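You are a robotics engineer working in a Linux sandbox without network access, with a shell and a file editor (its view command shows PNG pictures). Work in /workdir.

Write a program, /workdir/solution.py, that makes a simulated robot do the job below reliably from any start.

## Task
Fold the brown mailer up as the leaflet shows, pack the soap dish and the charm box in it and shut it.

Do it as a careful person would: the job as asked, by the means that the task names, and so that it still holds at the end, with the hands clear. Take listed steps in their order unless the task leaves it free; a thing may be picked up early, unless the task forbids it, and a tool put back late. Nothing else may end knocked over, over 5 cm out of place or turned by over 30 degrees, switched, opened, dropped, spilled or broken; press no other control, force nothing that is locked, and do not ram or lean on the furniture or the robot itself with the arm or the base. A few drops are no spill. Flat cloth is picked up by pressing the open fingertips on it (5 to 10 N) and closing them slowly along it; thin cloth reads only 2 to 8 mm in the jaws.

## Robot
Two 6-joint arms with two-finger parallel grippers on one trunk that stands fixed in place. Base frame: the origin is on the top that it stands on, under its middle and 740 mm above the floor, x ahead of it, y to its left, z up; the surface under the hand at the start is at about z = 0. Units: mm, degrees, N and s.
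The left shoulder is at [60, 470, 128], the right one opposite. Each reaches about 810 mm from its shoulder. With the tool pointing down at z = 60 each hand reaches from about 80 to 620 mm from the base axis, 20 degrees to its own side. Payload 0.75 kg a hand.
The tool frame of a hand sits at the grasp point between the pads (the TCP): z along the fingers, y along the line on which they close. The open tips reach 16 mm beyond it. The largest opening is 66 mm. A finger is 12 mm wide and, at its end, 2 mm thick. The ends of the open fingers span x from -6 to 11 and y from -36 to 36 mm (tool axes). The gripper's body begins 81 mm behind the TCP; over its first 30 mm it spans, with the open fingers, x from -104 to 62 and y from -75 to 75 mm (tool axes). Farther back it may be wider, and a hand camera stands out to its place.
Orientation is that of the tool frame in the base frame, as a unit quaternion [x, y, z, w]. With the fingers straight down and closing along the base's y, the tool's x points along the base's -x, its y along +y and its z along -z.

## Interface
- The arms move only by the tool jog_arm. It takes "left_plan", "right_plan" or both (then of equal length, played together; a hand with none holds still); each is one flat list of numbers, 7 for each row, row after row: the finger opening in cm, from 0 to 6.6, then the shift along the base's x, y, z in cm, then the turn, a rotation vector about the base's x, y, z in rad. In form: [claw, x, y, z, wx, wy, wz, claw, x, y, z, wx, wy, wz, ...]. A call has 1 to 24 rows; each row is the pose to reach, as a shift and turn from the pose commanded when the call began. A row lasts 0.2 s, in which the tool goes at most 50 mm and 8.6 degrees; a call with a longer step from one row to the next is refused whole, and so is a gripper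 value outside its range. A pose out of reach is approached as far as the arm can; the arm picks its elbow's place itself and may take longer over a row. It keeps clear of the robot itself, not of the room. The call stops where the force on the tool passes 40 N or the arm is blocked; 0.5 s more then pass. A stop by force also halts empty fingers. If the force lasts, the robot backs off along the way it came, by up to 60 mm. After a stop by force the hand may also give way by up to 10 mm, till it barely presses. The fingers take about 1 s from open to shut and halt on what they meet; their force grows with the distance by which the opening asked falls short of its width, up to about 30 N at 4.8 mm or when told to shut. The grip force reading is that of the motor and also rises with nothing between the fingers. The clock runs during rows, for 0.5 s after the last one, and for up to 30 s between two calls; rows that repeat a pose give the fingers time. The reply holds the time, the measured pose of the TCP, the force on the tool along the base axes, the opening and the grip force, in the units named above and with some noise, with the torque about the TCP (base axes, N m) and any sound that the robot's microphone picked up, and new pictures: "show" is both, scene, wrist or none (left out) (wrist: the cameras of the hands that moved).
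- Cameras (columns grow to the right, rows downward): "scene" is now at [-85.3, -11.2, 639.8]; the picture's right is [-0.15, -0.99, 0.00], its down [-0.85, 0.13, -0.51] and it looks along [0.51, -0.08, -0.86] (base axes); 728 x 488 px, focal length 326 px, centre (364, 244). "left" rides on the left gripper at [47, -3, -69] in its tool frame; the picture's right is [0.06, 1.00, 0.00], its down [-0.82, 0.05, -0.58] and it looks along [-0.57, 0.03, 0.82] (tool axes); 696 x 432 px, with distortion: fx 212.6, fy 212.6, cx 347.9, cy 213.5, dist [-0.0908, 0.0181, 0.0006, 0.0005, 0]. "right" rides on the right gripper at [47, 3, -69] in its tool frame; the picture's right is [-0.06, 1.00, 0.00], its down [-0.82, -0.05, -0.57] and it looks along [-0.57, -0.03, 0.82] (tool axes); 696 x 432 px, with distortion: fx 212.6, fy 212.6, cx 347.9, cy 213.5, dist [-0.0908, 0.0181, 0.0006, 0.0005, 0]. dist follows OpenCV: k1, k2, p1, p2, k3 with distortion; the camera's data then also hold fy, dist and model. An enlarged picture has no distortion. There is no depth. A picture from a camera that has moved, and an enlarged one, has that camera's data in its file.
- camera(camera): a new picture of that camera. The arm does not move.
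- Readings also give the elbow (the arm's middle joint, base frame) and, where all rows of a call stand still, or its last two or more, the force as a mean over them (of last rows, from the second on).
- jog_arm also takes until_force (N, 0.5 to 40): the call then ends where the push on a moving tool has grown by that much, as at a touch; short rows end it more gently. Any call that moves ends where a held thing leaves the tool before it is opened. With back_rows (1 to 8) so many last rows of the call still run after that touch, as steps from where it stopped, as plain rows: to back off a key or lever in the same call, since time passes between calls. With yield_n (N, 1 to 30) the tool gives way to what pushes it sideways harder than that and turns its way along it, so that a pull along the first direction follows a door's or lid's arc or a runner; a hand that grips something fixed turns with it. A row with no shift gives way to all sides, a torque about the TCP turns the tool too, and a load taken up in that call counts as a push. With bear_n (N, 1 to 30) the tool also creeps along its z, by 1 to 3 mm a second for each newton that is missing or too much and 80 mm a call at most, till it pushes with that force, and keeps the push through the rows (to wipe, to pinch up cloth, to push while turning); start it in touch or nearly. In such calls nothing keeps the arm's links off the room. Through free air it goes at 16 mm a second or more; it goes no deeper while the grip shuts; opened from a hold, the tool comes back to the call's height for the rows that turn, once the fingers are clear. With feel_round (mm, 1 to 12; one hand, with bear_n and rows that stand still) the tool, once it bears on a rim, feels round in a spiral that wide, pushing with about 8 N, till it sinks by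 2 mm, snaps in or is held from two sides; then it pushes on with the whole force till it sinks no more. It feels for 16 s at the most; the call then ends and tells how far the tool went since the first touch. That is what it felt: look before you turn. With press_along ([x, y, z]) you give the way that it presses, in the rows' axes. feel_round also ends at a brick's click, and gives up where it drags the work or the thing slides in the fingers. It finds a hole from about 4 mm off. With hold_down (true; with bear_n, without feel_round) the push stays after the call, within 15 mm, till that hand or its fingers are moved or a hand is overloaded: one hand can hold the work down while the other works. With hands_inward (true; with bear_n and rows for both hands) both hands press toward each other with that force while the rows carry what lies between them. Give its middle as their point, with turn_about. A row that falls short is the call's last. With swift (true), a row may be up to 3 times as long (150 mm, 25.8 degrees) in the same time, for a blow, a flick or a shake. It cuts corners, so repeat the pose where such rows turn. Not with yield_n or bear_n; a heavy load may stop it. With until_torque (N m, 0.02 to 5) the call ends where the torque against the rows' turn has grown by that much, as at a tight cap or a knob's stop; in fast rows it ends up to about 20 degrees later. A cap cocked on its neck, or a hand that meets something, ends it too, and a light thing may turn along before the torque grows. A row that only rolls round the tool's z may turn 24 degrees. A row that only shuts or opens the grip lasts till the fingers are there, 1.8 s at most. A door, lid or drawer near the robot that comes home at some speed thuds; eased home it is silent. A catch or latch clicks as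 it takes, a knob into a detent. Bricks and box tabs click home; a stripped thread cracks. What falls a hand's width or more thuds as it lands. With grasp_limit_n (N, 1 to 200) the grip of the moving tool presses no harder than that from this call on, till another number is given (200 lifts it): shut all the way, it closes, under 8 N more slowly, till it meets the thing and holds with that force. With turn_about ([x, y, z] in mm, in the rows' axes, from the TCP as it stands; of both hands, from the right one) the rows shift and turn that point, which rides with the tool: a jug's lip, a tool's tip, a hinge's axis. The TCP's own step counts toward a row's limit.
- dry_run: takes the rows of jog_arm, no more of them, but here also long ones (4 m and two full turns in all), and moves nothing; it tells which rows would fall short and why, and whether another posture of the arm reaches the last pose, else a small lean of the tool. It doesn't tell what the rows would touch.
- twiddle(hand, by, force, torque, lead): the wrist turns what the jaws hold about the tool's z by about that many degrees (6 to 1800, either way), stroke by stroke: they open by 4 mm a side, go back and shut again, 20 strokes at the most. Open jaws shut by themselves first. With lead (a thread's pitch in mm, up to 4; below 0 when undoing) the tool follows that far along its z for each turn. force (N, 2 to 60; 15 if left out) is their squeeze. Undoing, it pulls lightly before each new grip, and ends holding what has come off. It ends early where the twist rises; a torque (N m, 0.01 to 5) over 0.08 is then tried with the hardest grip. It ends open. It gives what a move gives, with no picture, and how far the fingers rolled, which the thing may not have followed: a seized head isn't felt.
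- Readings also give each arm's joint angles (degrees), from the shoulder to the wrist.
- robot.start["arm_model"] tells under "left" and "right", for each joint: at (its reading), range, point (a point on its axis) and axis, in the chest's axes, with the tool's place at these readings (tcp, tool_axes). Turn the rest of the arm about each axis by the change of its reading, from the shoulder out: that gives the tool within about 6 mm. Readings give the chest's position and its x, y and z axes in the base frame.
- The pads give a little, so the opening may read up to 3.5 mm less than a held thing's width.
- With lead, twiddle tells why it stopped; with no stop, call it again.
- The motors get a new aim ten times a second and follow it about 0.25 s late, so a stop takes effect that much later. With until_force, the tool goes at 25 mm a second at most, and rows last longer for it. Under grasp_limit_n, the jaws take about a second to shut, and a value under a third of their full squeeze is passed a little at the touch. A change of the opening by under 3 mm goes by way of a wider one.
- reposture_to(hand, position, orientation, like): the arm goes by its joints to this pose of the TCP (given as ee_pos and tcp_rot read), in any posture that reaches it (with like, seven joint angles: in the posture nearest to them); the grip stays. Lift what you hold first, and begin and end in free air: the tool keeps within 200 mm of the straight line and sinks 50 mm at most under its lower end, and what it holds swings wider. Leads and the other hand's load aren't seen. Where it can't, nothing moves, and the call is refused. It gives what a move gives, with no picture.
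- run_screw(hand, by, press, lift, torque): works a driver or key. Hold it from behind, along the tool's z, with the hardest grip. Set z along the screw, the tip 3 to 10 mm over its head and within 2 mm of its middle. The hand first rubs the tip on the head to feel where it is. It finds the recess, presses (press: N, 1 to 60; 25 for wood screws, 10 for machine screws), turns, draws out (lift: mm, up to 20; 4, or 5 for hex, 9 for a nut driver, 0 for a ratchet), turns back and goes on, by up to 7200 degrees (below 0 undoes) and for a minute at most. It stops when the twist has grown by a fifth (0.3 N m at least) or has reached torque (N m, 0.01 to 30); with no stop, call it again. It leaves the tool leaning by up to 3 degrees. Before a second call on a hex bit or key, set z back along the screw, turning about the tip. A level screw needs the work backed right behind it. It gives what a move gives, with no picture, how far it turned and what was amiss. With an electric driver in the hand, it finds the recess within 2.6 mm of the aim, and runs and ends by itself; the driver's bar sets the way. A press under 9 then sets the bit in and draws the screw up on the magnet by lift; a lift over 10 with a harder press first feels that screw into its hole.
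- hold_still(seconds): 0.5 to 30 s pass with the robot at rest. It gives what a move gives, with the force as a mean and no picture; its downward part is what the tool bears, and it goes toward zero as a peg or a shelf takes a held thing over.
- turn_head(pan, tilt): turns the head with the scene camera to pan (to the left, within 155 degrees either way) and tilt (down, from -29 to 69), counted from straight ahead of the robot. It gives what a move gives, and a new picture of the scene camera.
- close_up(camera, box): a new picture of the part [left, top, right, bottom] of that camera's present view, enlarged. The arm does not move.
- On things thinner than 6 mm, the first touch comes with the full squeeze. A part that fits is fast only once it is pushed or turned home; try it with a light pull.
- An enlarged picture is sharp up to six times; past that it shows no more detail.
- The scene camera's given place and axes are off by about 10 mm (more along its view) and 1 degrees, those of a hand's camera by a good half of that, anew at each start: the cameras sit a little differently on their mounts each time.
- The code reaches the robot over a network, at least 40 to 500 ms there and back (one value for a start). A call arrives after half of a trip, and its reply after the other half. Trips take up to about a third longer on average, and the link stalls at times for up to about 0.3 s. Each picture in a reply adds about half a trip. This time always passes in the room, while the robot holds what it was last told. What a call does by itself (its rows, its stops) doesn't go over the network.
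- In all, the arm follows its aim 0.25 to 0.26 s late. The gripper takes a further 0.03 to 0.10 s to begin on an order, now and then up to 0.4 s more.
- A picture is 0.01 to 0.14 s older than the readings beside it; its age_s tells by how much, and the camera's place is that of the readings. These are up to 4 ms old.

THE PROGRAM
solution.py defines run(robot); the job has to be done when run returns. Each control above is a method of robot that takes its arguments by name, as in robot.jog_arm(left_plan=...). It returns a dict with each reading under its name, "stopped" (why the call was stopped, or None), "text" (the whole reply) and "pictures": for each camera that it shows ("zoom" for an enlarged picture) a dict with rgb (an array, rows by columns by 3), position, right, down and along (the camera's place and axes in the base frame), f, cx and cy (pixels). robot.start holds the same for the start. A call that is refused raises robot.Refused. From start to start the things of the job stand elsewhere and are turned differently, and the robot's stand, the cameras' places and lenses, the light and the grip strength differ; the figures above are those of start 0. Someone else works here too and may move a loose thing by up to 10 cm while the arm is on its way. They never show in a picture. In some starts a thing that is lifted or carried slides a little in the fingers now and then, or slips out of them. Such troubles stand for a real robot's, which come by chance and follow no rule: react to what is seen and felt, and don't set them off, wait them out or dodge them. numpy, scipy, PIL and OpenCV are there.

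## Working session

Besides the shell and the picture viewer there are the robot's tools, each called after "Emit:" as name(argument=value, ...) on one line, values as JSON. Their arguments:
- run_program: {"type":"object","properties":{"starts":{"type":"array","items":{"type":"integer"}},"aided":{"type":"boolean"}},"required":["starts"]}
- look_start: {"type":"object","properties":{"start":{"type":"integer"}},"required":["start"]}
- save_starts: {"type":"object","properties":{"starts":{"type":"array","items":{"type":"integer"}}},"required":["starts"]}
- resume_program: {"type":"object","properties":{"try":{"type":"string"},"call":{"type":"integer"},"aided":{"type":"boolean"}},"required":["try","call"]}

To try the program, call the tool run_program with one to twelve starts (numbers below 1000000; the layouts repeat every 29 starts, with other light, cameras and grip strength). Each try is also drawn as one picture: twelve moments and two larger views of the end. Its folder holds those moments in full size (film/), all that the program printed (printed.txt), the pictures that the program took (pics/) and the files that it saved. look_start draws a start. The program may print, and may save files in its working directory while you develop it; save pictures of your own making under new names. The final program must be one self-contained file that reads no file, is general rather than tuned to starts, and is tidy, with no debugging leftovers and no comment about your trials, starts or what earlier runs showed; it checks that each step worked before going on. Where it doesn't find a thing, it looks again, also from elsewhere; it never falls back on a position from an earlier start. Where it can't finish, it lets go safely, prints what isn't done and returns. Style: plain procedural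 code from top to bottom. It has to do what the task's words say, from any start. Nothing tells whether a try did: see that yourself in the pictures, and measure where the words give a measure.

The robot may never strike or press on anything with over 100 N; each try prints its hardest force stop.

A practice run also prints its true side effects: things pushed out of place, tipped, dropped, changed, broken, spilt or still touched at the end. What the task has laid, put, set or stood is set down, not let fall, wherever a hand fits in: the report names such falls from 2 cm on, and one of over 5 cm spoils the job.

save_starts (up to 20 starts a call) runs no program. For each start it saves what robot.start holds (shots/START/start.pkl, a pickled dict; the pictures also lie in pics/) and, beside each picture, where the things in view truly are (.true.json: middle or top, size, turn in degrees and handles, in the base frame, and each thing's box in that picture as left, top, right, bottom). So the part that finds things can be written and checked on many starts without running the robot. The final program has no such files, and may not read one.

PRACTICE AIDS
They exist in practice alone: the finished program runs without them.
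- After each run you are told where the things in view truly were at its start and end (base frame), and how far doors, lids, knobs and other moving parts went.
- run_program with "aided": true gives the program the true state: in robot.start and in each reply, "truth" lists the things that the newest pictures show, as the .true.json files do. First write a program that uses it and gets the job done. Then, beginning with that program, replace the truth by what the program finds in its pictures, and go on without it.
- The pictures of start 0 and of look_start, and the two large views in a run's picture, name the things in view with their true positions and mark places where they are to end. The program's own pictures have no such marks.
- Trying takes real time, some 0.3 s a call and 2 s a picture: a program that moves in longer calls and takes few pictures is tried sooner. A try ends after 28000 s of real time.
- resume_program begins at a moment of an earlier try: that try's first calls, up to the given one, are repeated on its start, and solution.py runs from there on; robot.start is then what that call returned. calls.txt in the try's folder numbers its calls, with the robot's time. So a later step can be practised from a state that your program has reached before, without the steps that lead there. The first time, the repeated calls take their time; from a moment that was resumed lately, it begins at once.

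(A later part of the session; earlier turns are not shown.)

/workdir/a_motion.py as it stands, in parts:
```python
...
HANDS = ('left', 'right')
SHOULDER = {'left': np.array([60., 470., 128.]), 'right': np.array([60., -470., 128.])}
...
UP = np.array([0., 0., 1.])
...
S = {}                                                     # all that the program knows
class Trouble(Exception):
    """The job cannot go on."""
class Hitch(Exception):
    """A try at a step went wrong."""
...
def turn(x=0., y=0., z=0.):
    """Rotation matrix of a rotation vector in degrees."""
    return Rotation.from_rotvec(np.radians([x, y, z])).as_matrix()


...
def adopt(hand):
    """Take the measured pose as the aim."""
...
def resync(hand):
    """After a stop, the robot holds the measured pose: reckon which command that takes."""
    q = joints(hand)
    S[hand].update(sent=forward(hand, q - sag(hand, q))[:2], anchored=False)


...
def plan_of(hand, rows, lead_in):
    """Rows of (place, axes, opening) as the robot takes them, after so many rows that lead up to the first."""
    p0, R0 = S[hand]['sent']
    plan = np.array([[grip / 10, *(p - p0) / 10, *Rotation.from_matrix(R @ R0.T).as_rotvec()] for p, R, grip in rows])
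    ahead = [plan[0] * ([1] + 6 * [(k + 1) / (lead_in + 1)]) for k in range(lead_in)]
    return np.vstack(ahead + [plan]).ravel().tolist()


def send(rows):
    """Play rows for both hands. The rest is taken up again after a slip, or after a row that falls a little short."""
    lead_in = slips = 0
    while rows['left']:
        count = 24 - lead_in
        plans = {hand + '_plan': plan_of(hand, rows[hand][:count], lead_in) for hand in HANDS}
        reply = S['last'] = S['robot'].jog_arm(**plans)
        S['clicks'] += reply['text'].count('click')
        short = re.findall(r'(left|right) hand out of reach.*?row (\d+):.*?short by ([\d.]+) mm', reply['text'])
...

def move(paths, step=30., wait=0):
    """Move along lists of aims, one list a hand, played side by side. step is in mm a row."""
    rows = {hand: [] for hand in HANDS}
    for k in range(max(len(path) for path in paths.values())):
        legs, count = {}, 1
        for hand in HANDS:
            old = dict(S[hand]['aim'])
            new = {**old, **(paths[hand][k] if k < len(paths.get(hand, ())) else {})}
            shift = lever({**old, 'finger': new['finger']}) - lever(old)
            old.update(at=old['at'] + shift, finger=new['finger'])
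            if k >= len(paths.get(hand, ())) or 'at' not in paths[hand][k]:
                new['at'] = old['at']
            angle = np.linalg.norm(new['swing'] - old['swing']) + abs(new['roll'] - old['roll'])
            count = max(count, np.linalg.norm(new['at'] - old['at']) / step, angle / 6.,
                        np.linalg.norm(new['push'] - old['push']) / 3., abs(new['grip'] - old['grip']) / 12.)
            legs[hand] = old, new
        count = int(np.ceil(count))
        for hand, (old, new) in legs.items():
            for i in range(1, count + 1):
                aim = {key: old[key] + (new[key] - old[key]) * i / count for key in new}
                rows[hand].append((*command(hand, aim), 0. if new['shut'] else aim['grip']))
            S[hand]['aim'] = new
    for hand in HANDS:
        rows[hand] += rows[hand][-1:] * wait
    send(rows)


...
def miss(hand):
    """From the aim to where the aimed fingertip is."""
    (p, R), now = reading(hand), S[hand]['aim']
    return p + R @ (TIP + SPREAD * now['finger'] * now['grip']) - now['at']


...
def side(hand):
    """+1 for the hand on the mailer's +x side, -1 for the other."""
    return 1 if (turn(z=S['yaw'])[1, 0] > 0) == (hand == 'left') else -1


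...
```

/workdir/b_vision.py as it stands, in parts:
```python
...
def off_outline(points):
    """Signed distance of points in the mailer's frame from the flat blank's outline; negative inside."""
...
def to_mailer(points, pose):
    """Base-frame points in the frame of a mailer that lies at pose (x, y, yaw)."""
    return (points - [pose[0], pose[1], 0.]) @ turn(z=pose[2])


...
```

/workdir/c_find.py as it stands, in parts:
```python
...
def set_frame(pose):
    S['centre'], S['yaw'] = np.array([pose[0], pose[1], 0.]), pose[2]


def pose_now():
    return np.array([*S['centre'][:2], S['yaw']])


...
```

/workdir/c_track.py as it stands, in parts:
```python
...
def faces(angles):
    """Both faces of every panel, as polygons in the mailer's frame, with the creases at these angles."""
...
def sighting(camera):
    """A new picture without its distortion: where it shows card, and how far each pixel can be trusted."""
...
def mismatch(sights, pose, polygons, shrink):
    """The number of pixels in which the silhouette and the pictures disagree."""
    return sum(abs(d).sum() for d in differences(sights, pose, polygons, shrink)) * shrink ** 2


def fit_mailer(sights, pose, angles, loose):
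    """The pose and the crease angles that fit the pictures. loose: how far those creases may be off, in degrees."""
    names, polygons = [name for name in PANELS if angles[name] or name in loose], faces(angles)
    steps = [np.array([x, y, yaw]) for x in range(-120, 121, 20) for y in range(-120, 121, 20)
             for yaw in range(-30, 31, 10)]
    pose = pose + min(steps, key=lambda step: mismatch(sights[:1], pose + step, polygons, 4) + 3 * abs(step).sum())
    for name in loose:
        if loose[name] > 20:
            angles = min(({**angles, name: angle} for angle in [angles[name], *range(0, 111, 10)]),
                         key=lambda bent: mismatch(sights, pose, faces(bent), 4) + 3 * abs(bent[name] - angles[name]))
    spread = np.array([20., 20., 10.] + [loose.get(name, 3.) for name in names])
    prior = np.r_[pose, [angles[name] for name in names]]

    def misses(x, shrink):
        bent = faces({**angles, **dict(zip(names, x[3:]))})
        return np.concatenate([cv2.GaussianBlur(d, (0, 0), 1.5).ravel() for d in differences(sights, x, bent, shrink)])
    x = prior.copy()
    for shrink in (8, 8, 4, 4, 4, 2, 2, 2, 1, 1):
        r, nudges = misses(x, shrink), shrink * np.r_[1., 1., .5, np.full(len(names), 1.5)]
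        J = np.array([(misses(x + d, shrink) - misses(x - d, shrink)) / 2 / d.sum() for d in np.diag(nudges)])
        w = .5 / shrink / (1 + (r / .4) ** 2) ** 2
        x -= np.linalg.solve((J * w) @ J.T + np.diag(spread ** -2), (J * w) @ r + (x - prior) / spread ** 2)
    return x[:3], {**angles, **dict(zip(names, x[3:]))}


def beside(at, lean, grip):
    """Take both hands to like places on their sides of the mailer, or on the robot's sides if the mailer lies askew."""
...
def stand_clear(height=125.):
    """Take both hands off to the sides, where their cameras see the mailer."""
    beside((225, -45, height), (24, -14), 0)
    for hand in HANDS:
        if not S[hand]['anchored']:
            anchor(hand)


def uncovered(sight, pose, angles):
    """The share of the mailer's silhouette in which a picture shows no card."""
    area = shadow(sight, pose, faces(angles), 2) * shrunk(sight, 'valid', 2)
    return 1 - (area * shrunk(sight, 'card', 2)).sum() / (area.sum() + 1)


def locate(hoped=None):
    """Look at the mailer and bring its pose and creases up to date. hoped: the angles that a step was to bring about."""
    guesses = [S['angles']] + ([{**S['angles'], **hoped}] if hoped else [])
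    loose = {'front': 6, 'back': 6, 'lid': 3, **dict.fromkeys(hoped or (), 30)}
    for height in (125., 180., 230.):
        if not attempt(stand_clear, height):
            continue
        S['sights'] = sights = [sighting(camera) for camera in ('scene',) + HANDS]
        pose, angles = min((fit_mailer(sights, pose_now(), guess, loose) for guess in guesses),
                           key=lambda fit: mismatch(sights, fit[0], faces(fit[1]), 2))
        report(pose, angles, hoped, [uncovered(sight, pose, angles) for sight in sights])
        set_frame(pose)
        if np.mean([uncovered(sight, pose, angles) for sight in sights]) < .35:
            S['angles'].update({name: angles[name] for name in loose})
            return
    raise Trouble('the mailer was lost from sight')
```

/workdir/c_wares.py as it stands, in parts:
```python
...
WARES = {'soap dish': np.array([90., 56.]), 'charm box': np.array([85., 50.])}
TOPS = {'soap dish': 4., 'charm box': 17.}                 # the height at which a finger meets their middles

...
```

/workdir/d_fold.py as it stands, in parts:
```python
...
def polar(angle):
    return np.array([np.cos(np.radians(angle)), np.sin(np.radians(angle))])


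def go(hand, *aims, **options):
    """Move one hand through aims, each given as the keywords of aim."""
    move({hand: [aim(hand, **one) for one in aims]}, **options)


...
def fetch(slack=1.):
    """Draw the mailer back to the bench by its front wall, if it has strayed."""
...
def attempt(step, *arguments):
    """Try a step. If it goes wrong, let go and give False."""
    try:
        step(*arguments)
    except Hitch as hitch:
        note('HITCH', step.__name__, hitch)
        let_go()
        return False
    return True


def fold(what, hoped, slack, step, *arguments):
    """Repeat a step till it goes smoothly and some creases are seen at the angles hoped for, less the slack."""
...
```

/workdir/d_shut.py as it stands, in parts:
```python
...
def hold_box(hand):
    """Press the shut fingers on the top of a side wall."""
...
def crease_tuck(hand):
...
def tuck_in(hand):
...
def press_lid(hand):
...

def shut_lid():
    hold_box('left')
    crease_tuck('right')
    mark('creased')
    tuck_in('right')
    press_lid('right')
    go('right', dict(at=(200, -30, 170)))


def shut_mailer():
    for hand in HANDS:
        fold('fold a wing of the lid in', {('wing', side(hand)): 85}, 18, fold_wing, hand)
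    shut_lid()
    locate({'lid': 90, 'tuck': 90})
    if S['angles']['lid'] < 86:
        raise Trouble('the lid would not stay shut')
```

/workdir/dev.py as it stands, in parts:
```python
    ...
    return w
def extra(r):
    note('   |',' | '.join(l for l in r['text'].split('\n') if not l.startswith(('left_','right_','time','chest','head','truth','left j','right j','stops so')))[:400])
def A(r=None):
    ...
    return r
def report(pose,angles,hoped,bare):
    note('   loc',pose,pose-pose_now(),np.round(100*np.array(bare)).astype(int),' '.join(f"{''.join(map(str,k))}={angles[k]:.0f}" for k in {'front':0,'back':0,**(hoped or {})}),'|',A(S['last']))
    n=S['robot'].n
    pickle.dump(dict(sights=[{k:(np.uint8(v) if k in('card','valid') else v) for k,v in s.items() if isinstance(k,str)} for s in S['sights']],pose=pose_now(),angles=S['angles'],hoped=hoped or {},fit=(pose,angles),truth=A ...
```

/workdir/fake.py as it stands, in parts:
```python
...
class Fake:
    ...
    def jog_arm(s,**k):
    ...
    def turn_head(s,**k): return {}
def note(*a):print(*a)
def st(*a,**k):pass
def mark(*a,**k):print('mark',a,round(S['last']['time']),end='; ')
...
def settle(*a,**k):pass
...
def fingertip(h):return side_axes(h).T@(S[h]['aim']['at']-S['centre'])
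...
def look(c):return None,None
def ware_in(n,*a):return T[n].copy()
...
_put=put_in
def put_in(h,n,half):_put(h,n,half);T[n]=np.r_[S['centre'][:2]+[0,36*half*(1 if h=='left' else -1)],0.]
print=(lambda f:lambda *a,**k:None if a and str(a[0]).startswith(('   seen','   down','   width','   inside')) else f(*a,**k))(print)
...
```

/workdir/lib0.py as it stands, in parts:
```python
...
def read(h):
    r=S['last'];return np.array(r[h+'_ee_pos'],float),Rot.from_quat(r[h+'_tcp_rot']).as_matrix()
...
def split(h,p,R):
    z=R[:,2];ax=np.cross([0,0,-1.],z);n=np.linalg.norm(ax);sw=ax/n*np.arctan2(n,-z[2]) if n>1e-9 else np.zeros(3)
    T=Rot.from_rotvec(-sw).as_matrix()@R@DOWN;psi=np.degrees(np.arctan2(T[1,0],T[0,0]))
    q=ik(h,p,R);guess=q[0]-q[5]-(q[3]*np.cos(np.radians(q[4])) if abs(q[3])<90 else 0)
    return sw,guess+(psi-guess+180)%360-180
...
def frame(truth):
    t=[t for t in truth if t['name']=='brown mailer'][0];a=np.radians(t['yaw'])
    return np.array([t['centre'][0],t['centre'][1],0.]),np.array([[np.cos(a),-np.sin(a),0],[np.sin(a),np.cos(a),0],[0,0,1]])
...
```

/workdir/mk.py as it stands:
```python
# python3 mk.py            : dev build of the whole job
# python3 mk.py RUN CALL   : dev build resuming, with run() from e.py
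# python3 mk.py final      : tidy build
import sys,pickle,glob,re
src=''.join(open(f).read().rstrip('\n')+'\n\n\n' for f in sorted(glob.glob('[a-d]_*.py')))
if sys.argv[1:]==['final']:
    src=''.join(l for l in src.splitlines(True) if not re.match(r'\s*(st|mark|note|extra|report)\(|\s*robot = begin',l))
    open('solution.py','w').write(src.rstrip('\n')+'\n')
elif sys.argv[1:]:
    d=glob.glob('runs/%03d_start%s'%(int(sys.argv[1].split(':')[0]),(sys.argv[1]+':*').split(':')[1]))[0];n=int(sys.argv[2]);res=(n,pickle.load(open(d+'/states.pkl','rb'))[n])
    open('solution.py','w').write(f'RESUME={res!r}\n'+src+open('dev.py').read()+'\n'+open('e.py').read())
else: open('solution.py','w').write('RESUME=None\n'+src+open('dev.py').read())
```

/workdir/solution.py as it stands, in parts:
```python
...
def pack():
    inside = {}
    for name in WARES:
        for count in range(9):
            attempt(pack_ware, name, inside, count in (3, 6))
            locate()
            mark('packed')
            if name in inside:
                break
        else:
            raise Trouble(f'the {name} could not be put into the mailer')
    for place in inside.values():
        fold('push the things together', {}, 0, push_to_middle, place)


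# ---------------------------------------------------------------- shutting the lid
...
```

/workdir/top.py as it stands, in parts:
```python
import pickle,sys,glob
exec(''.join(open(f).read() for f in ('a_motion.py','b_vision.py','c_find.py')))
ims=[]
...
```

```bash
cd /workdir && cat > d_pack.py <<'EOF'
# ---------------------------------------------------------------- moving the two things

def over(place, z, roll, grip, push=0.):
    """An aim in the base frame. roll: the way that the tool's -x points, and that the hand leans."""
    return dict(at=np.r_[place[:2], z], roll=roll, swing=np.cross(UP, np.r_[20 * polar(roll), 0.]), grip=grip, finger=0,
                push=-push * UP, shut=0)


def hand_for(place):
    return 'left' if place[1] > 0 else 'right'


def bearing(place):
    """Direction and distance of a place from the nearer shoulder."""
    x, y = place[:2] - SHOULDER[hand_for(place)][:2]
    return np.degrees(np.arctan2(y, x)), np.hypot(x, y)


def facing(place, share=.5):
    """The roll of a hand over a place: a share of its bearing, but with the gripper's body clear of the mailer."""
    most = np.degrees(np.arcsin(np.clip((abs(place[1]) - 175) / 157, -.3, 1)))
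    return -np.sign(place[1]) * min(share * abs(bearing(place)[0]), most)


def find_ware(name):
    """Look for a thing on the table: with the scene camera, turning the head if need be, and with the hands' cameras."""
    for pan in (0, 30, -30):
        for camera in ('scene',) + HANDS:
            if camera == 'scene' and pan:
                S['robot'].turn_head(pan=pan, tilt=66)
            place = ware_in(name, *look(camera))
            if camera == 'scene' and pan:
                S['robot'].turn_head(pan=0, tilt=66)
            if place is not None:
                return place
        beside((300, 60 + 2 * pan, 200), (0, 0), 66)
    raise Trouble(f'the {name} was not found')


def hover(name, place):
    """Bring the nearer hand over a thing. Gives its place as the hand's camera sees it."""
    hand = hand_for(place)
    for _ in range(4):
        move({hand: [over(place[:2] + 20 * polar(facing(place)), 75, facing(place), 66)]}, step=40, wait=1)
        seen = ware_in(name, *look(hand))
        note('   seen', name, seen, place)
        if seen is None or hand_for(seen) != hand:
            break
        if np.hypot(*(seen - place)[:2]) < 15:
            return seen
        place = seen
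    raise Hitch(f'the {name} was not where it had been seen')


def drag(name, place, goal):
    """Slide a thing over the table with the shut fingers."""
    hand, place = hand_for(place), hover(name, place)
    z, first, last = TOPS[name], facing(place, .8), facing(goal)
    move({hand: [over(place, 45, first, 0), over(place, z + 12, first, 0)]}, step=15)
    move({hand: [over(place, z, first, 0, 4)]}, step=5)
    st('drag')
    move({hand: [over(goal, z, last, 0, 4)]}, step=12)
    move({hand: [over(goal, z + 8, last, 0), over(goal, 90, last, 0)]}, step=20)


def in_the_way(name, place, poses):
    """Whether a thing lies near the flat blank at any of these poses."""
    points = np.c_[np.mgrid[-1:2, -1:2].reshape(2, -1).T * WARES[name] / 2, np.zeros(9)] @ turn(z=place[2]).T
    return min(off_outline(to_mailer(points + [*place[:2], 0.], pose)[:, :2]).min() for pose in poses) < 38


def make_room(*goals):
    """Slide the two things aside where they lie on the blank's way to these poses."""
    poses = np.vstack([np.linspace(a, b, 9)[1:] for a, b in zip((pose_now(), *goals), goals)])[1:]
    for name in WARES:
        for _ in range(3):
            place = find_ware(name)
            if not in_the_way(name, place, poses):
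                break
            way = np.sign(place[1])
            drag(name, place, np.array([250., way * (350 + max(way * goal[1] for goal in goals))]))
            stand_clear()


def awkward(place):
    """Whether a thing lies too near a shoulder, or the mailer, to be gripped."""
    way, distance = bearing(place)
    return distance < max(150, 120 + 75 * abs(polar(place[2] - way)[1])) or abs(place[1] - S['centre'][1]) < 285


def holding(hand, name):
    return abs(S['last'][hand + '_width'] - WARES[name][1] + 2) < 6


def pick(name, place, shift):
    """Grip a thing across its width and lift it. shift: whether to slide it to a handy place first in any case."""
    hand = hand_for(place)
    if shift or awkward(place):
        goal = np.array([250., S['centre'][1] + 330 * np.sign(place[1]), 0.])
        drag(name, place, goal)
        place = goal
    place = hover(name, place)
    roll = facing(place) + (place[2] - facing(place) + 90) % 180 - 90
    if abs(place[1] - S['centre'][1]) < 275:
        raise Hitch(f'the {name} lies too near the mailer')
    move({hand: [over(place, 60, roll, 66), over(place, 30, roll, 66)]}, step=20)
    settle(hand)
    move({hand: [over(place, 1, roll, 66, 2)]}, step=8, wait=1)
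    note('   down', miss(hand))
    if miss(hand)[2] > 8:
        raise Hitch(f'a finger came down on the {name}')
    move({hand: [dict(at=S[hand]['aim']['at'] + (miss(hand)[2] + 2) * UP, push=np.zeros(3))]})
    move({hand: [dict(grip=WARES[name][1], shut=1)]}, wait=4)
    carry(hand, name, dict(at=fingertip(hand) + 18 * UP))


def carry(hand, name, *aims):
    go(hand, *aims, step=25)
    note('   width', S['last'][hand + '_width'])
    if not holding(hand, name):
        raise Hitch(f'the {name} is not in the hand')


def put_in(hand, name, half):
    """Carry a thing over the side wall and set it down, tilted a little so that the fingers clear the walls.

    half: -1 for the half of the mailer that is far from this hand, +1 for the near one."""
    u = half * (61 - WARES[name][1] / 2)
    carry(hand, name, dict(at=(310, -25, 28)), dict(lean=(-12 * half, -20), mount=-90), dict(at=(215, -25, 40)))
    carry(hand, name, dict(at=(185, -20, 95)), dict(at=(u - 15 * half, -8, 92)))
    settle(hand)
    go(hand, dict(at=(u - 8 * half, -2, 55)), dict(at=(u - 3 * half, 5, 28)), step=12)
    settle(hand, within=2)
    go(hand, dict(at=(u, 6, 10)), step=5, wait=1)
    st('set')
    go(hand, dict(grip=WARES[name][1] + 9, shut=0), wait=3)
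    go(hand, dict(at=(u - 16 * half, -18, 85)), dict(at=(25, -30, 120), lean=(12, -20)), step=15)


def wares_inside():
    """Look into the mailer. Gives the places, in its frame, of the things that lie there."""
    locate()
    go('right', dict(at=(25, -30, 120), lean=(12, -20)), wait=1)
    picture, view = look('right')
    stand_clear()
    seen = {name: ware_in(name, picture, view, 3.) for name in WARES}
    seen = {name: to_mailer(np.r_[place[:2], 0.], pose_now()) for name, place in seen.items() if place is not None}
    note('   inside', seen)
    return {name: place for name, place in seen.items() if abs(place[0]) < 75 and abs(place[1]) < 50}


def pack_ware(name, inside, shift):
    fetch()
    place = find_ware(name)
    hand = hand_for(place)
    pick(name, place, shift)
    put_in(hand, name, 1 if any(there[0] * side(hand) < 0 for there in inside.values()) else -1)


def push_to_middle(place):
    """Push a packed thing away from the side wall, so that the wing of the lid will pass beside it."""
    hand, y = 'left' if side('left') * place[0] < 0 else 'right', np.clip(place[1], -5, 6)
    go(hand, dict(at=(-20, -35, 120), lean=(16, -20), mount=-90, grip=0, finger=0), dict(at=(-55, y - 22, 72)))
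    settle(hand)
    go(hand, dict(at=(-68, y - 7, 30)), dict(at=(-72, y, 11)), step=10)
    st('beside')
    go(hand, dict(at=(-57, y, 11), push=(.5, 0, 0)), step=4)
    st('pushed')
    go(hand, dict(at=(-62, y, 14), push=(0, 0, 0)), dict(at=(-45, y - 24, 80)), dict(at=(0, -35, 125)), step=15)
    stand_clear()


def pack():
    inside = {}
    for name in WARES:
        for count in range(7):
            attempt(pack_ware, name, inside, count in (2, 4))
            inside.update(wares_inside())
            mark('packed')
            if name in inside:
                break
        else:
            raise Trouble(f'the {name} could not be put into the mailer')
    for _ in range(3):
        for place in inside.values():
            attempt(push_to_middle, place)
            locate()
        inside.update(wares_inside())
        mark('together')
        if np.ptp([place[0] for place in inside.values()]) < 66:
            return
    raise Trouble('the things could not be pushed clear of the side walls')
EOF
python3 - <<'EOF'
s=open('d_pack.py').read()
s=s.replace("""        for place in inside.values():
            attempt(push_to_middle, place)
            locate()
""","""        for place in inside.values():
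            if not attempt(push_to_middle, place):
                locate()
""")
open('d_pack.py','w').write(s)
s=open('c_wares.py').read()
s=s.replace("{'soap dish': 4., 'charm box': 17.}                 #","{'soap dish': 6., 'charm box': 17.}                 #")
open('c_wares.py','w').write(s)
s=open('c_track.py').read()
s=s.replace('''def fit_mailer(sights, pose, angles, loose):
    """The pose and the crease angles that fit the pictures. loose: how far those creases may be off, in degrees."""''','''def fit_mailer(sights, pose, angles, loose, reach):
    """The pose, within reach, and the crease angles that fit the pictures. loose: how far creases may be off."""''')
s=s.replace('''for x in range(-120, 121, 20) for y in range(-120, 121, 20)
             for yaw in range(-30, 31, 10)]''','''for x in range(-120, 121, 20) for y in range(-reach, reach + 1, 20)
             for yaw in range(-30, 31, 10)]''')
old=s[s.index("    for height in (125., 180., 230.):"):s.index("    raise Trouble('the mailer was lost")]
new='''    for height, reach in (125., 120), (180., 360), (125., 360), (230., 360):
        if not attempt(stand_clear, height):
            continue
        S['sights'] = sights = [sighting(camera) for camera in ('scene',) + HANDS]
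        pose, angles = min((fit_mailer(sights, pose_now(), guess, loose, reach) for guess in guesses),
                           key=lambda fit: mismatch(sights, fit[0], faces(fit[1]), 2))
        bare = [uncovered(sight, pose, angles) for sight in sights]
        report(pose, angles, hoped, bare)
        if min(bare[0], np.mean(bare)) < .35:
            set_frame(pose)
        if np.mean(bare) < .35:
            S['angles'].update({name: angles[name] for name in loose})
            return
'''
s=s.replace(old,new)
open('c_track.py','w').write(s)
s=open('fake.py').read()
s=s.replace("T[n]=np.r_[S['centre'][:2]+[0,36*half*(1 if h=='left' else -1)],0.]","T[n]=np.r_[S['centre'][:2]+[0,30*half*(1 if h=='left' else -1)],0.]")
open('fake.py','w').write(s)
EOF
grep -h "^ *loc" runs/089*/log.txt runs/101*/log.txt runs/103*/log.txt | python3 -c "
import sys,re,numpy as np
v=np.array([[float(x) for x in re.findall(r'\[([^\]]*)\]',l)[2].split()] for l in sys.stdin]);print(len(v),np.percentile(v,[50,90,99,100],axis=0),np.percentile(v.mean(1),[50,90,99]),np.sort(v.mean(1))[-10:])"
python3 mk.py && for l in 7 6 23 0 10; do python3 fake.py $l | tail -4 | cut -c1-900 | grep -v "^mark"; done
```

```text
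619 [[ 10.     2.     3.  ]
 [ 15.    22.    20.  ]
 [ 20.82  44.64  26.82]
 [ 40.   100.   100.  ]] [ 5.33333333 18.33333333 25.15333333] [22.66666667 23.         24.33333333 25.33333333 26.33333333 27.33333333
 28.         57.         67.         68.33333333]
time 761.7999999999969
{('post', 'f', 'hold'): 40, ('post', 'f', 'close_on_card'): 40, ('post', 'f', 'scoop'): 40}
time 847.5999999999956
{('post', 'f', 'stroke'): 22, ('leaflet', 'f', 'hold'): 31, ('leaflet', 'f', 'unhold'): 33, ('post', 'f', 'press_crease'): 34, ('leaflet', 'f', 'press_crease'): 23, ('leaflet', 'f', 'raise_back_wall'): 31, ('leaflet', 'f', 'sweep_ear'): 26, ('post', 'f', 'square_walls'): 35}
time 754.5999999999972
{}
time 814.199999999996
{('leaflet', 'f', 'hover'): 25, ('post', 'f', 'stroke'): 19, ('leaflet', 'f', 'hold'): 31, ('leaflet', 'f', 'unhold'): 33, ('post', 'f', 'press_crease'): 34, ('leaflet', 'f', 'press_crease'): 23, ('leaflet', 'f', 'raise_back_wall'): 31, ('leaflet', 'f', 'sweep_ear'): 26, ('post', 'f', 'square_walls'): 35, ('leaflet', 'f', 'pick'): -3, ('leaflet', 'f', 'carry'): 11}
time 753.5999999999972
{}
```

```bash
cd /workdir && python3 - <<'EOF'
def sub(f,*pairs):
    s=open(f).read()
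    for a,b in pairs:
        assert a in s,(f,a)
        s=s.replace(a,b)
    open(f,'w').write(s)
s=open('a_motion.py').read()
a=s.index('def send(rows):');b=s.index('def move(paths')
s=s[:a]+'''def break_off(why):
    """Give up a move, and go on from where the hands are."""
    for hand in HANDS:
        resync(hand)
        adopt(hand)
    raise Hitch(why)


def send(rows):
    """Play rows for both hands. The rest is taken up again after a slip, or after a row that falls a little short."""
    lead_in = slips = 0
    while rows['left']:
        count = 24 - lead_in
        plans = {hand + '_plan': plan_of(hand, rows[hand][:count], lead_in) for hand in HANDS}
        try:
            reply = S['last'] = S['robot'].jog_arm(**plans)
        except S['robot'].Refused:
            break_off('a move was refused')
        S['clicks'] += reply['text'].count('click')
        slip = re.search(r'in row (\\d+).*left the tool', reply['text'])
        short = re.findall(r'(left|right) hand out of reach.*?row (\\d+):.*?short by ([\\d.]+) mm', reply['text'])
        extra(reply, short)
        if slip and slips < 6:
            count, lead_in, slips = max(int(slip[1]) - lead_in - 1, 0), 3, slips + 1
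            for hand in HANDS:
                resync(hand)
        elif reply['stopped'] or any(float(gap) > 20 for _, _, gap in short):
            break_off('a hand was stopped')
        else:
            count, lead_in = min([count] + [max(int(row) - lead_in, 1) for _, row, _ in short]), len(short)
            for hand in HANDS:
                S[hand]['sent'] = rows[hand][:count][-1][:2]
            for hand, _, _ in short:
                S[hand]['anchored'] = False
                if not S[hand]['aim']['push'].any():
                    resync(hand)
        rows = {hand: rows[hand][count:] for hand in HANDS}


'''+s[b:]
s='''"""Fold the brown mailer, pack the soap dish and the charm box in it, and shut it.

The flat blank serves as a target from which the errors of the arms and cameras are learnt. After that the hands work
in the mailer's own frame: y toward the lid, z up, and u outward to the side of the hand in question. Card springs back,
so each crease is bent too far and held for a while. After each step the mailer is looked at again.
Units: mm, degrees, N.
"""
'''+s
open('a_motion.py','w').write(s)
sub('dev.py',("def extra(r):\n    note(","def extra(r,short):\n    if r['stopped'] or short: note("),
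    ("def report(pose,angles,hoped,bare):","def report(pose,angles,hoped,bare,sights):"),("for s in S['sights']]","for s in sights]"))
sub('c_track.py',("S['sights'] = sights =","sights ="),("report(pose, angles, hoped, bare)","report(pose, angles, hoped, bare, sights)"))
sub('d_fold.py',("def go(hand, *aims, **options):","def go(hand, *aims, step=30., wait=0):"),("for one in aims]}, **options)","for one in aims]}, step, wait)"),
    ("        note('HITCH', step.__name__, hitch)\n","        note('HITCH', step.__name__, hitch)\n        print(f'A step has to be done again: {hitch}.')\n"))
s=open('d_shut.py').read()
s=s[:s.index('def shut_lid():')]+'''def shut_lid():
    hold_box('left')
    if S['angles']['tuck'] < 35:
        crease_tuck('right')
    mark('creased')
    tuck_in('right')
    press_lid('right')
    go('right', dict(at=(200, -30, 170)))


def shut_mailer():
    for hand in HANDS:
        fold('fold a wing of the lid in', {('wing', side(hand)): 85}, 18, fold_wing, hand)
    for _ in range(3):
        smooth = attempt(shut_lid)
        locate({'lid': 90, 'tuck': 90})
        if smooth and S['angles']['lid'] > 86:
            return
        if S['angles']['lid'] > 25:
            break
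    raise Trouble('the lid could not be shut')
'''
open('d_shut.py','w').write(s)
EOF
python3 mk.py final; python3 -m pyflakes solution.py 2>&1 | head; wc -l solution.py; awk 'length>120{print FILENAME":"FNR": "$0}' [a-d]_*.py | grep -v -E ": +(st|note|mark|report)\(" | cut -c1-200
```

```text
python3.13: No module named pyflakes
1631 solution.py
a_motion.py:136:         S['last'] = S['robot'].reposture_to(hand=hand, position=p.tolist(), orientation=Rotation.from_matrix(R).as_quat().tolist(),
c_track.py:139:     """Look at the mailer and bring its pose and creases up to date. hoped: the angles that a step was to bring about."""
d_fold.py:4: CLOSE_BENCH = np.array([180., 0., 90.])                    # the same on a deep table, where things may stand farther back
d_fold.py:50:     """Press a fingertip of each hand on the card, at (u, y) in a frame, and move that frame from one pose to another."""
d_fold.py:94:         stroke(np.r_[start[:2] + 20 * polar(start[2] + 90), 90 - half], np.r_[goal[:2] + 20 * polar(goal[2] + 90), 90 + half], 95, 0)
d_fold.py:122:     go(hand, dict(at=before + 50 * UP, axes=axes, grip=50, finger=-np.cross(flap['mount'], out)[2]), dict(at=before + 10 * down), step=40)
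d_fold.py:124:     go(hand, dict(at=before, push=-4 * down), dict(at=before - 7 * out, push=-5 * down), dict(push=-press * out - 5 * down), step=4)
d_fold.py:152:     go(hand, *[dict(at=root + (flap['length'] + .5) * ray(flap, a), push=.5 * ray(flap, a + 90) - (2.5 + a / 28) * ray(flap, a))
d_fold.py:160:     go(hand, dict(at=flap['root'] + flap['length'] * ray(flap, angle) + 45 * axes[0], axes=axes, grip=40, finger=0), step=40)
d_fold.py:170:     go(hand, dict(at=edge + 16 * out + 50 * UP, axes=posture(flap, 52, 10), grip=60, finger=-np.cross(flap['mount'], out)[2]),
d_fold.py:213:     go(hand, *[dict(at=flap['root'] + flap['length'] * ray(flap, a) - under * ray(flap, 52), push=-flap['out'], grip=grip)
d_fold.py:247:     go(hand, *[dict(at=wall['root'] + 59.5 * ray(wall, a) - deep * ray(wall, 78) + 2 * ray(wall, -8), push=1.5 * ray(wall, a + 90),
d_fold.py:259:         return dict(at=wall['root'] + 34 * ray(wall, angle), axes=posture(wall, min(angle, 142), -12), finger=0, push=-down * UP)
d_fold.py:311:         go(hand, dict(**wing_aim(back, bent, 55, along=110, out=90), grip=50, finger=0), wing_aim(back, bent, 55, along=90, out=55))
d_fold.py:344:     go(hand, dict(at=(200, end * 60, 80), lean=(leans[0][0], -20), mount=-90, grip=0, finger=0), dict(at=(170, 7 + end * 103, 45), lean=leans[0]),
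d_fold.py:352:     go(hand, dict(at=behind(120, 20, 4), lean=leans[4]), dict(at=behind(90, 20, 8), lean=leans[3]), dict(at=(130, end * 5, 45), lean=(35, -10)), step=15)
d_fold.py:370:     go(hand, dict(at=(170, -90, 130), lean=(25, -12), mount=-90, grip=0, finger=0), dict(at=(68, -112, 90)), dict(at=(68, -105, 46)),
d_fold.py:374:     go(hand, dict(at=(68, -90, 60)), dict(at=(170, -80, 150), lean=(25, 0)), dict(at=(200, 60, 200)), dict(at=(190, 135, 210)),
d_fold.py:407:         return dict(at=on_side_flap(wall, roll, 36) + np.insert(2 * polar(wall + 2 * roll - 90), 1, 0), lean=(lean, -14), grip=grip)
d_fold.py:411:         go(hand, *[rolled(wall, roll, 27, 60) for wall, roll in ((44, 5), (58, 11), (82, 12), (88, 22), (89, 34))], step=10)
d_fold.py:420:     go(hand, rolled(89, 65, 14, 40), dict(at=(54, -11, 27), lean=(4, -14)), dict(at=(61, -7, 16), lean=(-8, -14), grip=32), step=6)
d_fold.py:441:     go(hand, dict(at=(112, -6, 25), grip=66, push=(0, 0, 0)), dict(at=(135, -12, 78)), dict(at=(150, -16, 120)), step=12)
d_fold.py:473:         move({hand: [dict(push=np.zeros(3), grip=np.clip(S['last'][hand + '_width'] + 12, 22, 66), shut=0)] for hand in HANDS}, wait=3)
d_fold.py:475:         move({hand: [dict(at=S[hand]['aim']['at'] - 35 * axes_of(S[hand]['aim'])[:, 2] + 35 * UP)] for hand in HANDS}, step=12)
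d_pack.py:26:     """Look for a thing on the table: with the scene camera, turning the head if need be, and with the hands' cameras."""
d_shut.py:6:         go(hand, dict(at=(u + 25, -45, 110), lean=(36, -15), mount=-90, grip=0, finger=0), dict(at=(u, -38, 72)), step=40)
d_shut.py:18:     return dict(at=np.array([u, 61. + back, 170.]) + along * ray(tuck, 90 - angle), axes=posture(tuck, 90 - angle, -25), finger=0)
d_shut.py:39:     go(hand, dict(at=(200, 60, 150), lean=(25, 5), mount=-90, grip=0, finger=0), dict(at=(170, 100, 135)), dict(at=(114, 100, 122)), step=40)
d_shut.py:41:     go(hand, *[dict(at=behind(angle), lean=lean) for angle, lean in ((-15, (25, 5)), (30, (28, 0)), (60, (30, -10)), (90, (30, -20)),
d_shut.py:43:     move({hand: [aim(hand, behind(154), (16, -30), push=(-.6, 1.25, 0))], helper: [aim(helper, push=(0, -1.1, -4))]}, step=8)
d_shut.py:70:     return np.r_[10., (57.5, 61.) + 109 * polar(90 + lid) + along * polar(90 + lid + tuck) + (1.5 + gap) * polar(lid + tuck)]
d_shut.py:102:             go(hand, dict(at=front - deeper * np.r_[0, polar(108 + lid)], axes=leaning(np.degrees(np.arctan2(z, y))), grip=33,
```

```bash
cd /workdir && wc -l [a-d]_*.py dev.py mk.py fake.py solution.py && awk 'length>120 {print FILENAME":"FNR": "length}' [a-d]_*.py
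```

```text
   300 a_motion.py
   129 b_vision.py
   179 c_find.py
   155 c_track.py
    27 c_wares.py
   533 d_fold.py
   192 d_pack.py
   154 d_shut.py
    17 d_zmain.py
    50 dev.py
    12 mk.py
    51 fake.py
  1631 solution.py
  3430 total
a_motion.py:136: 131
c_track.py:139: 121
d_fold.py:4: 122
d_fold.py:50: 121
d_fold.py:94: 133
d_fold.py:122: 138
d_fold.py:124: 132
d_fold.py:152: 128
d_fold.py:160: 125
d_fold.py:170: 126
d_fold.py:213: 122
d_fold.py:247: 131
d_fold.py:259: 129
d_fold.py:311: 132
d_fold.py:344: 146
d_fold.py:352: 153
d_fold.py:370: 133
d_fold.py:374: 127
d_fold.py:407: 132
d_fold.py:411: 124
d_fold.py:420: 131
d_fold.py:441: 121
d_fold.py:473: 135
d_fold.py:475: 127
d_pack.py:26: 121
d_shut.py:6: 122
d_shut.py:18: 130
d_shut.py:39: 141
d_shut.py:41: 133
d_shut.py:43: 125
d_shut.py:70: 125
d_shut.py:102: 126
```

```bash
cd /workdir && cat a_motion.py && cat mk.py
```

```text
"""Fold the brown mailer, pack the soap dish and the charm box in it, and shut it.

The flat blank serves as a target from which the errors of the arms and cameras are learnt. After that the hands work
in the mailer's own frame: y toward the lid, z up, and u outward to the side of the hand in question. Card springs back,
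so each crease is bent too far and held for a while. After each step the mailer is looked at again.
Units: mm, degrees, N.
"""
import re
from contextlib import suppress

import numpy as np
import cv2
from scipy.ndimage import map_coordinates
from scipy.spatial import cKDTree
from scipy.spatial.transform import Rotation

HANDS = ('left', 'right')
SHOULDER = {'left': np.array([60., 470., 128.]), 'right': np.array([60., -470., 128.])}
STIFFNESS = np.array([43., 265., 227., 78., 37., 10.4])    # of the joints, N m/rad
WEIGHT = 9.5                                               # as much of a hand's weight as its motors leave uncarried
STICK = np.array([.26, .48, .45, .15, .15, .27])           # how far friction keeps the joints behind, degrees
DOWN = np.diag([-1., 1., -1.])
UP = np.array([0., 0., 1.])
TIP = np.array([2.5, 0., 16.])                             # from the TCP to the middle of the fingertips
SPREAD = np.array([0., .515, 0.])                          # from there to a fingertip, for each mm of opening
S = {}                                                     # all that the program knows


class Trouble(Exception):
    """The job cannot go on."""


class Hitch(Exception):
    """A try at a step went wrong."""


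# ---------------------------------------------------------------- arm model

def turn(x=0., y=0., z=0.):
    """Rotation matrix of a rotation vector in degrees."""
    return Rotation.from_rotvec(np.radians([x, y, z])).as_matrix()


def wrap(angle):
    return (angle + 180.) % 360. - 180.


def inverse(hand, p, R):
    """Joint angles that put the TCP at p, R."""
    w = p - 199.8 * R[:, 2] - SHOULDER[hand]
    r, d, upper = np.hypot(w[0], w[1]), np.linalg.norm(w), np.hypot(59.55, 300.)
    crank = np.arctan2(59.55, 300.)
    elbow = np.arccos(np.clip((d * d - upper ** 2 - 9e4) / (600. * upper), -1, 1)) + crank
    lift = np.arctan2(r, w[2]) - np.arccos(np.clip((upper ** 2 + d * d - 9e4) / (2 * upper * d), -1, 1)) - crank
    q = np.degrees([np.arctan2(w[1], w[0]), lift, elbow])
    Q = (turn(z=q[0]) @ turn(y=q[1] + q[2])).T @ R
    wrist = [np.arctan2(Q[1, 2], Q[0, 2]), np.arccos(np.clip(Q[2, 2], -1, 1)), np.arctan2(Q[2, 1], -Q[2, 0])]
    return np.r_[q, np.degrees(wrist)]


def forward(hand, q):
    """Place and axes of the TCP, and the Jacobian there (m, rad)."""
    waist = turn(z=q[0])
    upper = waist @ turn(y=q[1])
    fore = upper @ turn(y=q[2])
    rolled = fore @ turn(z=q[3])
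    R = rolled @ turn(y=q[4]) @ turn(z=q[5])
    shoulder = SHOULDER[hand]
    elbow = shoulder + upper @ [59.55, 0., 300.]
    wrist = elbow + 300. * fore[:, 2]
    p = wrist + 199.8 * R[:, 2]
    axes = np.array([waist[:, 2], waist[:, 1], waist[:, 1], fore[:, 2], rolled[:, 1], R[:, 2]])
    points = np.array([shoulder, shoulder, elbow, wrist, wrist, wrist])
    return p, R, np.vstack([np.cross(axes, p - points).T / 1000., axes.T])


def joints(hand):
    """Joint angles as the motors read them."""
    r = S['last']
    return inverse(hand, np.array(r[hand + '_ee_pos']), Rotation.from_quat(r[hand + '_tcp_rot']).as_matrix())


def true_pose(hand, q, errors):
    """Where the tool truly is. errors: of the six joints, of the shoulder's place, and of the camera's seat."""
    p, R, _ = forward(hand, q + errors[:6])
    return p + errors[6:9], R


def reading(hand):
    return true_pose(hand, joints(hand), S[hand]['errors'])


def axes_of(aim):
    """Tool axes of an aim: rolled about the vertical, then swung away from it."""
    return turn(*aim['swing']) @ turn(z=aim['roll']) @ DOWN


def lever(aim):
    """From the TCP to the fingertip that the aim is about."""
    return axes_of(aim) @ (TIP + SPREAD * aim['finger'] * aim['grip'])


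def swing_and_roll(R, guess):
    """The swing and the roll, nearest to a guess, that give these tool axes."""
    axis = np.cross([0., 0., -1.], R[:, 2])
    swing = np.degrees(axis / max(np.linalg.norm(axis), 1e-9) * np.arccos(np.clip(-R[2, 2], -1, 1)))
    flat = turn(*-swing) @ R @ DOWN
    return swing, guess + wrap(np.degrees(np.arctan2(flat[1, 0], flat[0, 0])) - guess)


def adopt(hand):
    """Take the measured pose as the aim."""
    (p, R), q, arm = reading(hand), joints(hand), S[hand]
    swing, roll = swing_and_roll(R, q[0] - q[5] - q[3] * np.cos(np.radians(q[4])))
    grip = arm['aim']['grip'] if 'aim' in arm else min(66., S['last'][hand + '_width'])
    arm.update(aim=dict(at=p + R @ TIP, swing=swing, roll=roll, grip=grip, finger=0, push=np.zeros(3), shut=0), q=q,
               way=np.zeros(6))


def sag(hand, q):
    """How far the joints give way under the hand's weight."""
    _, R, J = forward(hand, q)
    return np.degrees(J.T @ np.r_[-UP, np.cross(.165 * R[:, 2], UP)] * WEIGHT / STIFFNESS) + S[hand]['bias']


def resync(hand):
    """After a stop, the robot holds the measured pose: reckon which command that takes."""
    q = joints(hand)
    S[hand].update(sent=forward(hand, q - sag(hand, q))[:2], anchored=False)


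def anchor(hand):
    """In free air, make the pose that the robot holds exactly the one that the rows are counted from."""
    p, R = S[hand]['sent']
    try:
        S['last'] = S['robot'].reposture_to(hand=hand, position=p.tolist(), orientation=Rotation.from_matrix(R).as_quat().tolist(),
                                            like=S['last'][hand + '_joint angles'])
        S[hand]['anchored'] = True
    except S['robot'].Refused:
        print(f'The {hand} arm goes on by its readings.')


def joints_for(hand, aim):
    errors = S[hand]['errors']
    return inverse(hand, aim['at'] - lever(aim) - errors[6:9], axes_of(aim)) - errors[:6]


def command(hand, aim):
    """The pose to command so that the soft, sticky joints come to the aim and push as asked."""
    arm, q = S[hand], joints_for(hand, aim)
    arm['way'] = np.clip(arm['way'] + wrap(q - arm['q']) / .15, -1, 1)
    arm['q'] = q
    torque = forward(hand, q)[2].T @ np.r_[aim['push'], np.cross(lever(aim) / 1000., aim['push'])]
    return forward(hand, q - sag(hand, q) + STICK * arm['way'] + np.degrees(torque / STIFFNESS))[:2]


def plan_of(hand, rows, lead_in):
    """Rows of (place, axes, opening) as the robot takes them, after so many rows that lead up to the first."""
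    p0, R0 = S[hand]['sent']
    plan = np.array([[grip / 10, *(p - p0) / 10, *Rotation.from_matrix(R @ R0.T).as_rotvec()] for p, R, grip in rows])
    ahead = [plan[0] * ([1] + 6 * [(k + 1) / (lead_in + 1)]) for k in range(lead_in)]
    return np.vstack(ahead + [plan]).ravel().tolist()


def break_off(why):
    """Give up a move, and go on from where the hands are."""
    for hand in HANDS:
        resync(hand)
        adopt(hand)
    raise Hitch(why)


def send(rows):
    """Play rows for both hands. The rest is taken up again after a slip, or after a row that falls a little short."""
    lead_in = slips = 0
    while rows['left']:
        count = 24 - lead_in
        plans = {hand + '_plan': plan_of(hand, rows[hand][:count], lead_in) for hand in HANDS}
        try:
            reply = S['last'] = S['robot'].jog_arm(**plans)
        except S['robot'].Refused:
            break_off('a move was refused')
        S['clicks'] += reply['text'].count('click')
        slip = re.search(r'in row (\d+).*left the tool', reply['text'])
        short = re.findall(r'(left|right) hand out of reach.*?row (\d+):.*?short by ([\d.]+) mm', reply['text'])
        extra(reply, short)
        if slip and slips < 6:
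            count, lead_in, slips = max(int(slip[1]) - lead_in - 1, 0), 3, slips + 1
            for hand in HANDS:
                resync(hand)
        elif reply['stopped'] or any(float(gap) > 20 for _, _, gap in short):
            break_off('a hand was stopped')
        else:
            count, lead_in = min([count] + [max(int(row) - lead_in, 1) for _, row, _ in short]), len(short)
            for hand in HANDS:
                S[hand]['sent'] = rows[hand][:count][-1][:2]
            for hand, _, _ in short:
                S[hand]['anchored'] = False
                if not S[hand]['aim']['push'].any():
                    resync(hand)
        rows = {hand: rows[hand][count:] for hand in HANDS}


def move(paths, step=30., wait=0):
    """Move along lists of aims, one list a hand, played side by side. step is in mm a row."""
    rows = {hand: [] for hand in HANDS}
    for k in range(max(len(path) for path in paths.values())):
        legs, count = {}, 1
        for hand in HANDS:
            old = dict(S[hand]['aim'])
            new = {**old, **(paths[hand][k] if k < len(paths.get(hand, ())) else {})}
            shift = lever({**old, 'finger': new['finger']}) - lever(old)
            old.update(at=old['at'] + shift, finger=new['finger'])
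            if k >= len(paths.get(hand, ())) or 'at' not in paths[hand][k]:
                new['at'] = old['at']
            angle = np.linalg.norm(new['swing'] - old['swing']) + abs(new['roll'] - old['roll'])
            count = max(count, np.linalg.norm(new['at'] - old['at']) / step, angle / 6.,
                        np.linalg.norm(new['push'] - old['push']) / 3., abs(new['grip'] - old['grip']) / 12.)
            legs[hand] = old, new
        count = int(np.ceil(count))
        for hand, (old, new) in legs.items():
            for i in range(1, count + 1):
                aim = {key: old[key] + (new[key] - old[key]) * i / count for key in new}
                rows[hand].append((*command(hand, aim), 0. if new['shut'] else aim['grip']))
            S[hand]['aim'] = new
    for hand in HANDS:
        rows[hand] += rows[hand][-1:] * wait
    send(rows)


def settle(*hands, within=1.2):
    """Bring hands that are in free air closer to their aims, by learning how their joints sag here."""
    for _ in range(2):
        off = [hand for hand in hands if np.linalg.norm(miss(hand)) > within]
        for hand in off:
            arm = S[hand]
            error = np.clip(wrap(joints(hand) - arm['q']), -1.5, 1.5)
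            arm['bias'] = arm['bias'] + error
            arm['way'] = np.where(abs(error) > .08, -np.sign(error), arm['way'])
        if off:
            move({hand: [{}] for hand in off}, wait=1)


def miss(hand):
    """From the aim to where the aimed fingertip is."""
    (p, R), now = reading(hand), S[hand]['aim']
    return p + R @ (TIP + SPREAD * now['finger'] * now['grip']) - now['at']


# ---------------------------------------------------------------- aims in the mailer's frame

def side(hand):
    """+1 for the hand on the mailer's +x side, -1 for the other."""
    return 1 if (turn(z=S['yaw'])[1, 0] > 0) == (hand == 'left') else -1


def side_axes(hand):
    """Columns: outward to this hand's side, toward the lid, up."""
    return turn(z=S['yaw']) * [side(hand), 1, 1]


def aim(hand, at=None, lean=None, mount=None, grip=None, finger=None, push=None, axes=None, shut=None):
    """An aim in the hand's side axes, from the middle of the mailer's floor.

    lean: degrees that the hand leans outward and toward the lid. mount: the way that the tool's -x points,
    0 inward, 90 to the lid, -90 to the front. finger: +1 or -1 to aim with the finger that lies toward the lid
    or the front at mount 0 (inward or outward at mount -90), 0 for the middle. push: the force to exert.
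    """
    M, out = side_axes(hand), {}
    handed = side(hand)
    if at is not None:
        out['at'] = S['centre'] + M @ at
    if lean is not None:
        out['swing'] = np.cross([0., 0., 1.], M @ [lean[0], lean[1], 0.])
    natural = -90. if hand == 'left' else 90.
    if axes is not None:
        z, x = -M @ axes[0], -M @ axes[1]
        out['swing'], out['roll'] = swing_and_roll(np.c_[x, np.cross(z, x), z], natural / 2)
    if mount is not None:
        out['roll'] = natural + wrap(S['yaw'] + 90. + 90. * handed - natural) - handed * mount
    if grip is not None:
        out['grip'] = float(grip)
    if finger is not None:
        out['finger'] = -handed * finger
    if push is not None:
        out['push'] = M @ push
    if shut is not None:
        out['shut'] = shut
    return out


def fingertip(hand):
    """Where the readings put the aimed fingertip, in the hand's side axes."""
    p, R = reading(hand)
    offset = TIP + SPREAD * S[hand]['aim']['finger'] * S['last'][hand + '_width']
    return side_axes(hand).T @ (p + R @ offset - S['centre'])


def force(hand):
    return side_axes(hand).T @ S['last'][hand + '_wrist_force']
# python3 mk.py            : dev build of the whole job
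# python3 mk.py RUN CALL   : dev build resuming, with run() from e.py
# python3 mk.py final      : tidy build
import sys,pickle,glob,re
src=''.join(open(f).read().rstrip('\n')+'\n\n\n' for f in sorted(glob.glob('[a-d]_*.py')))
if sys.argv[1:]==['final']:
    src=''.join(l for l in src.splitlines(True) if not re.match(r'\s*(st|mark|note|extra|report)\(|\s*robot = begin',l))
    open('solution.py','w').write(src.rstrip('\n')+'\n')
elif sys.argv[1:]:
    d=glob.glob('runs/%03d_start%s'%(int(sys.argv[1].split(':')[0]),(sys.argv[1]+':*').split(':')[1]))[0];n=int(sys.argv[2]);res=(n,pickle.load(open(d+'/states.pkl','rb'))[n])
    open('solution.py','w').write(f'RESUME={res!r}\n'+src+open('dev.py').read()+'\n'+open('e.py').read())
else: open('solution.py','w').write('RESUME=None\n'+src+open('dev.py').read())
```

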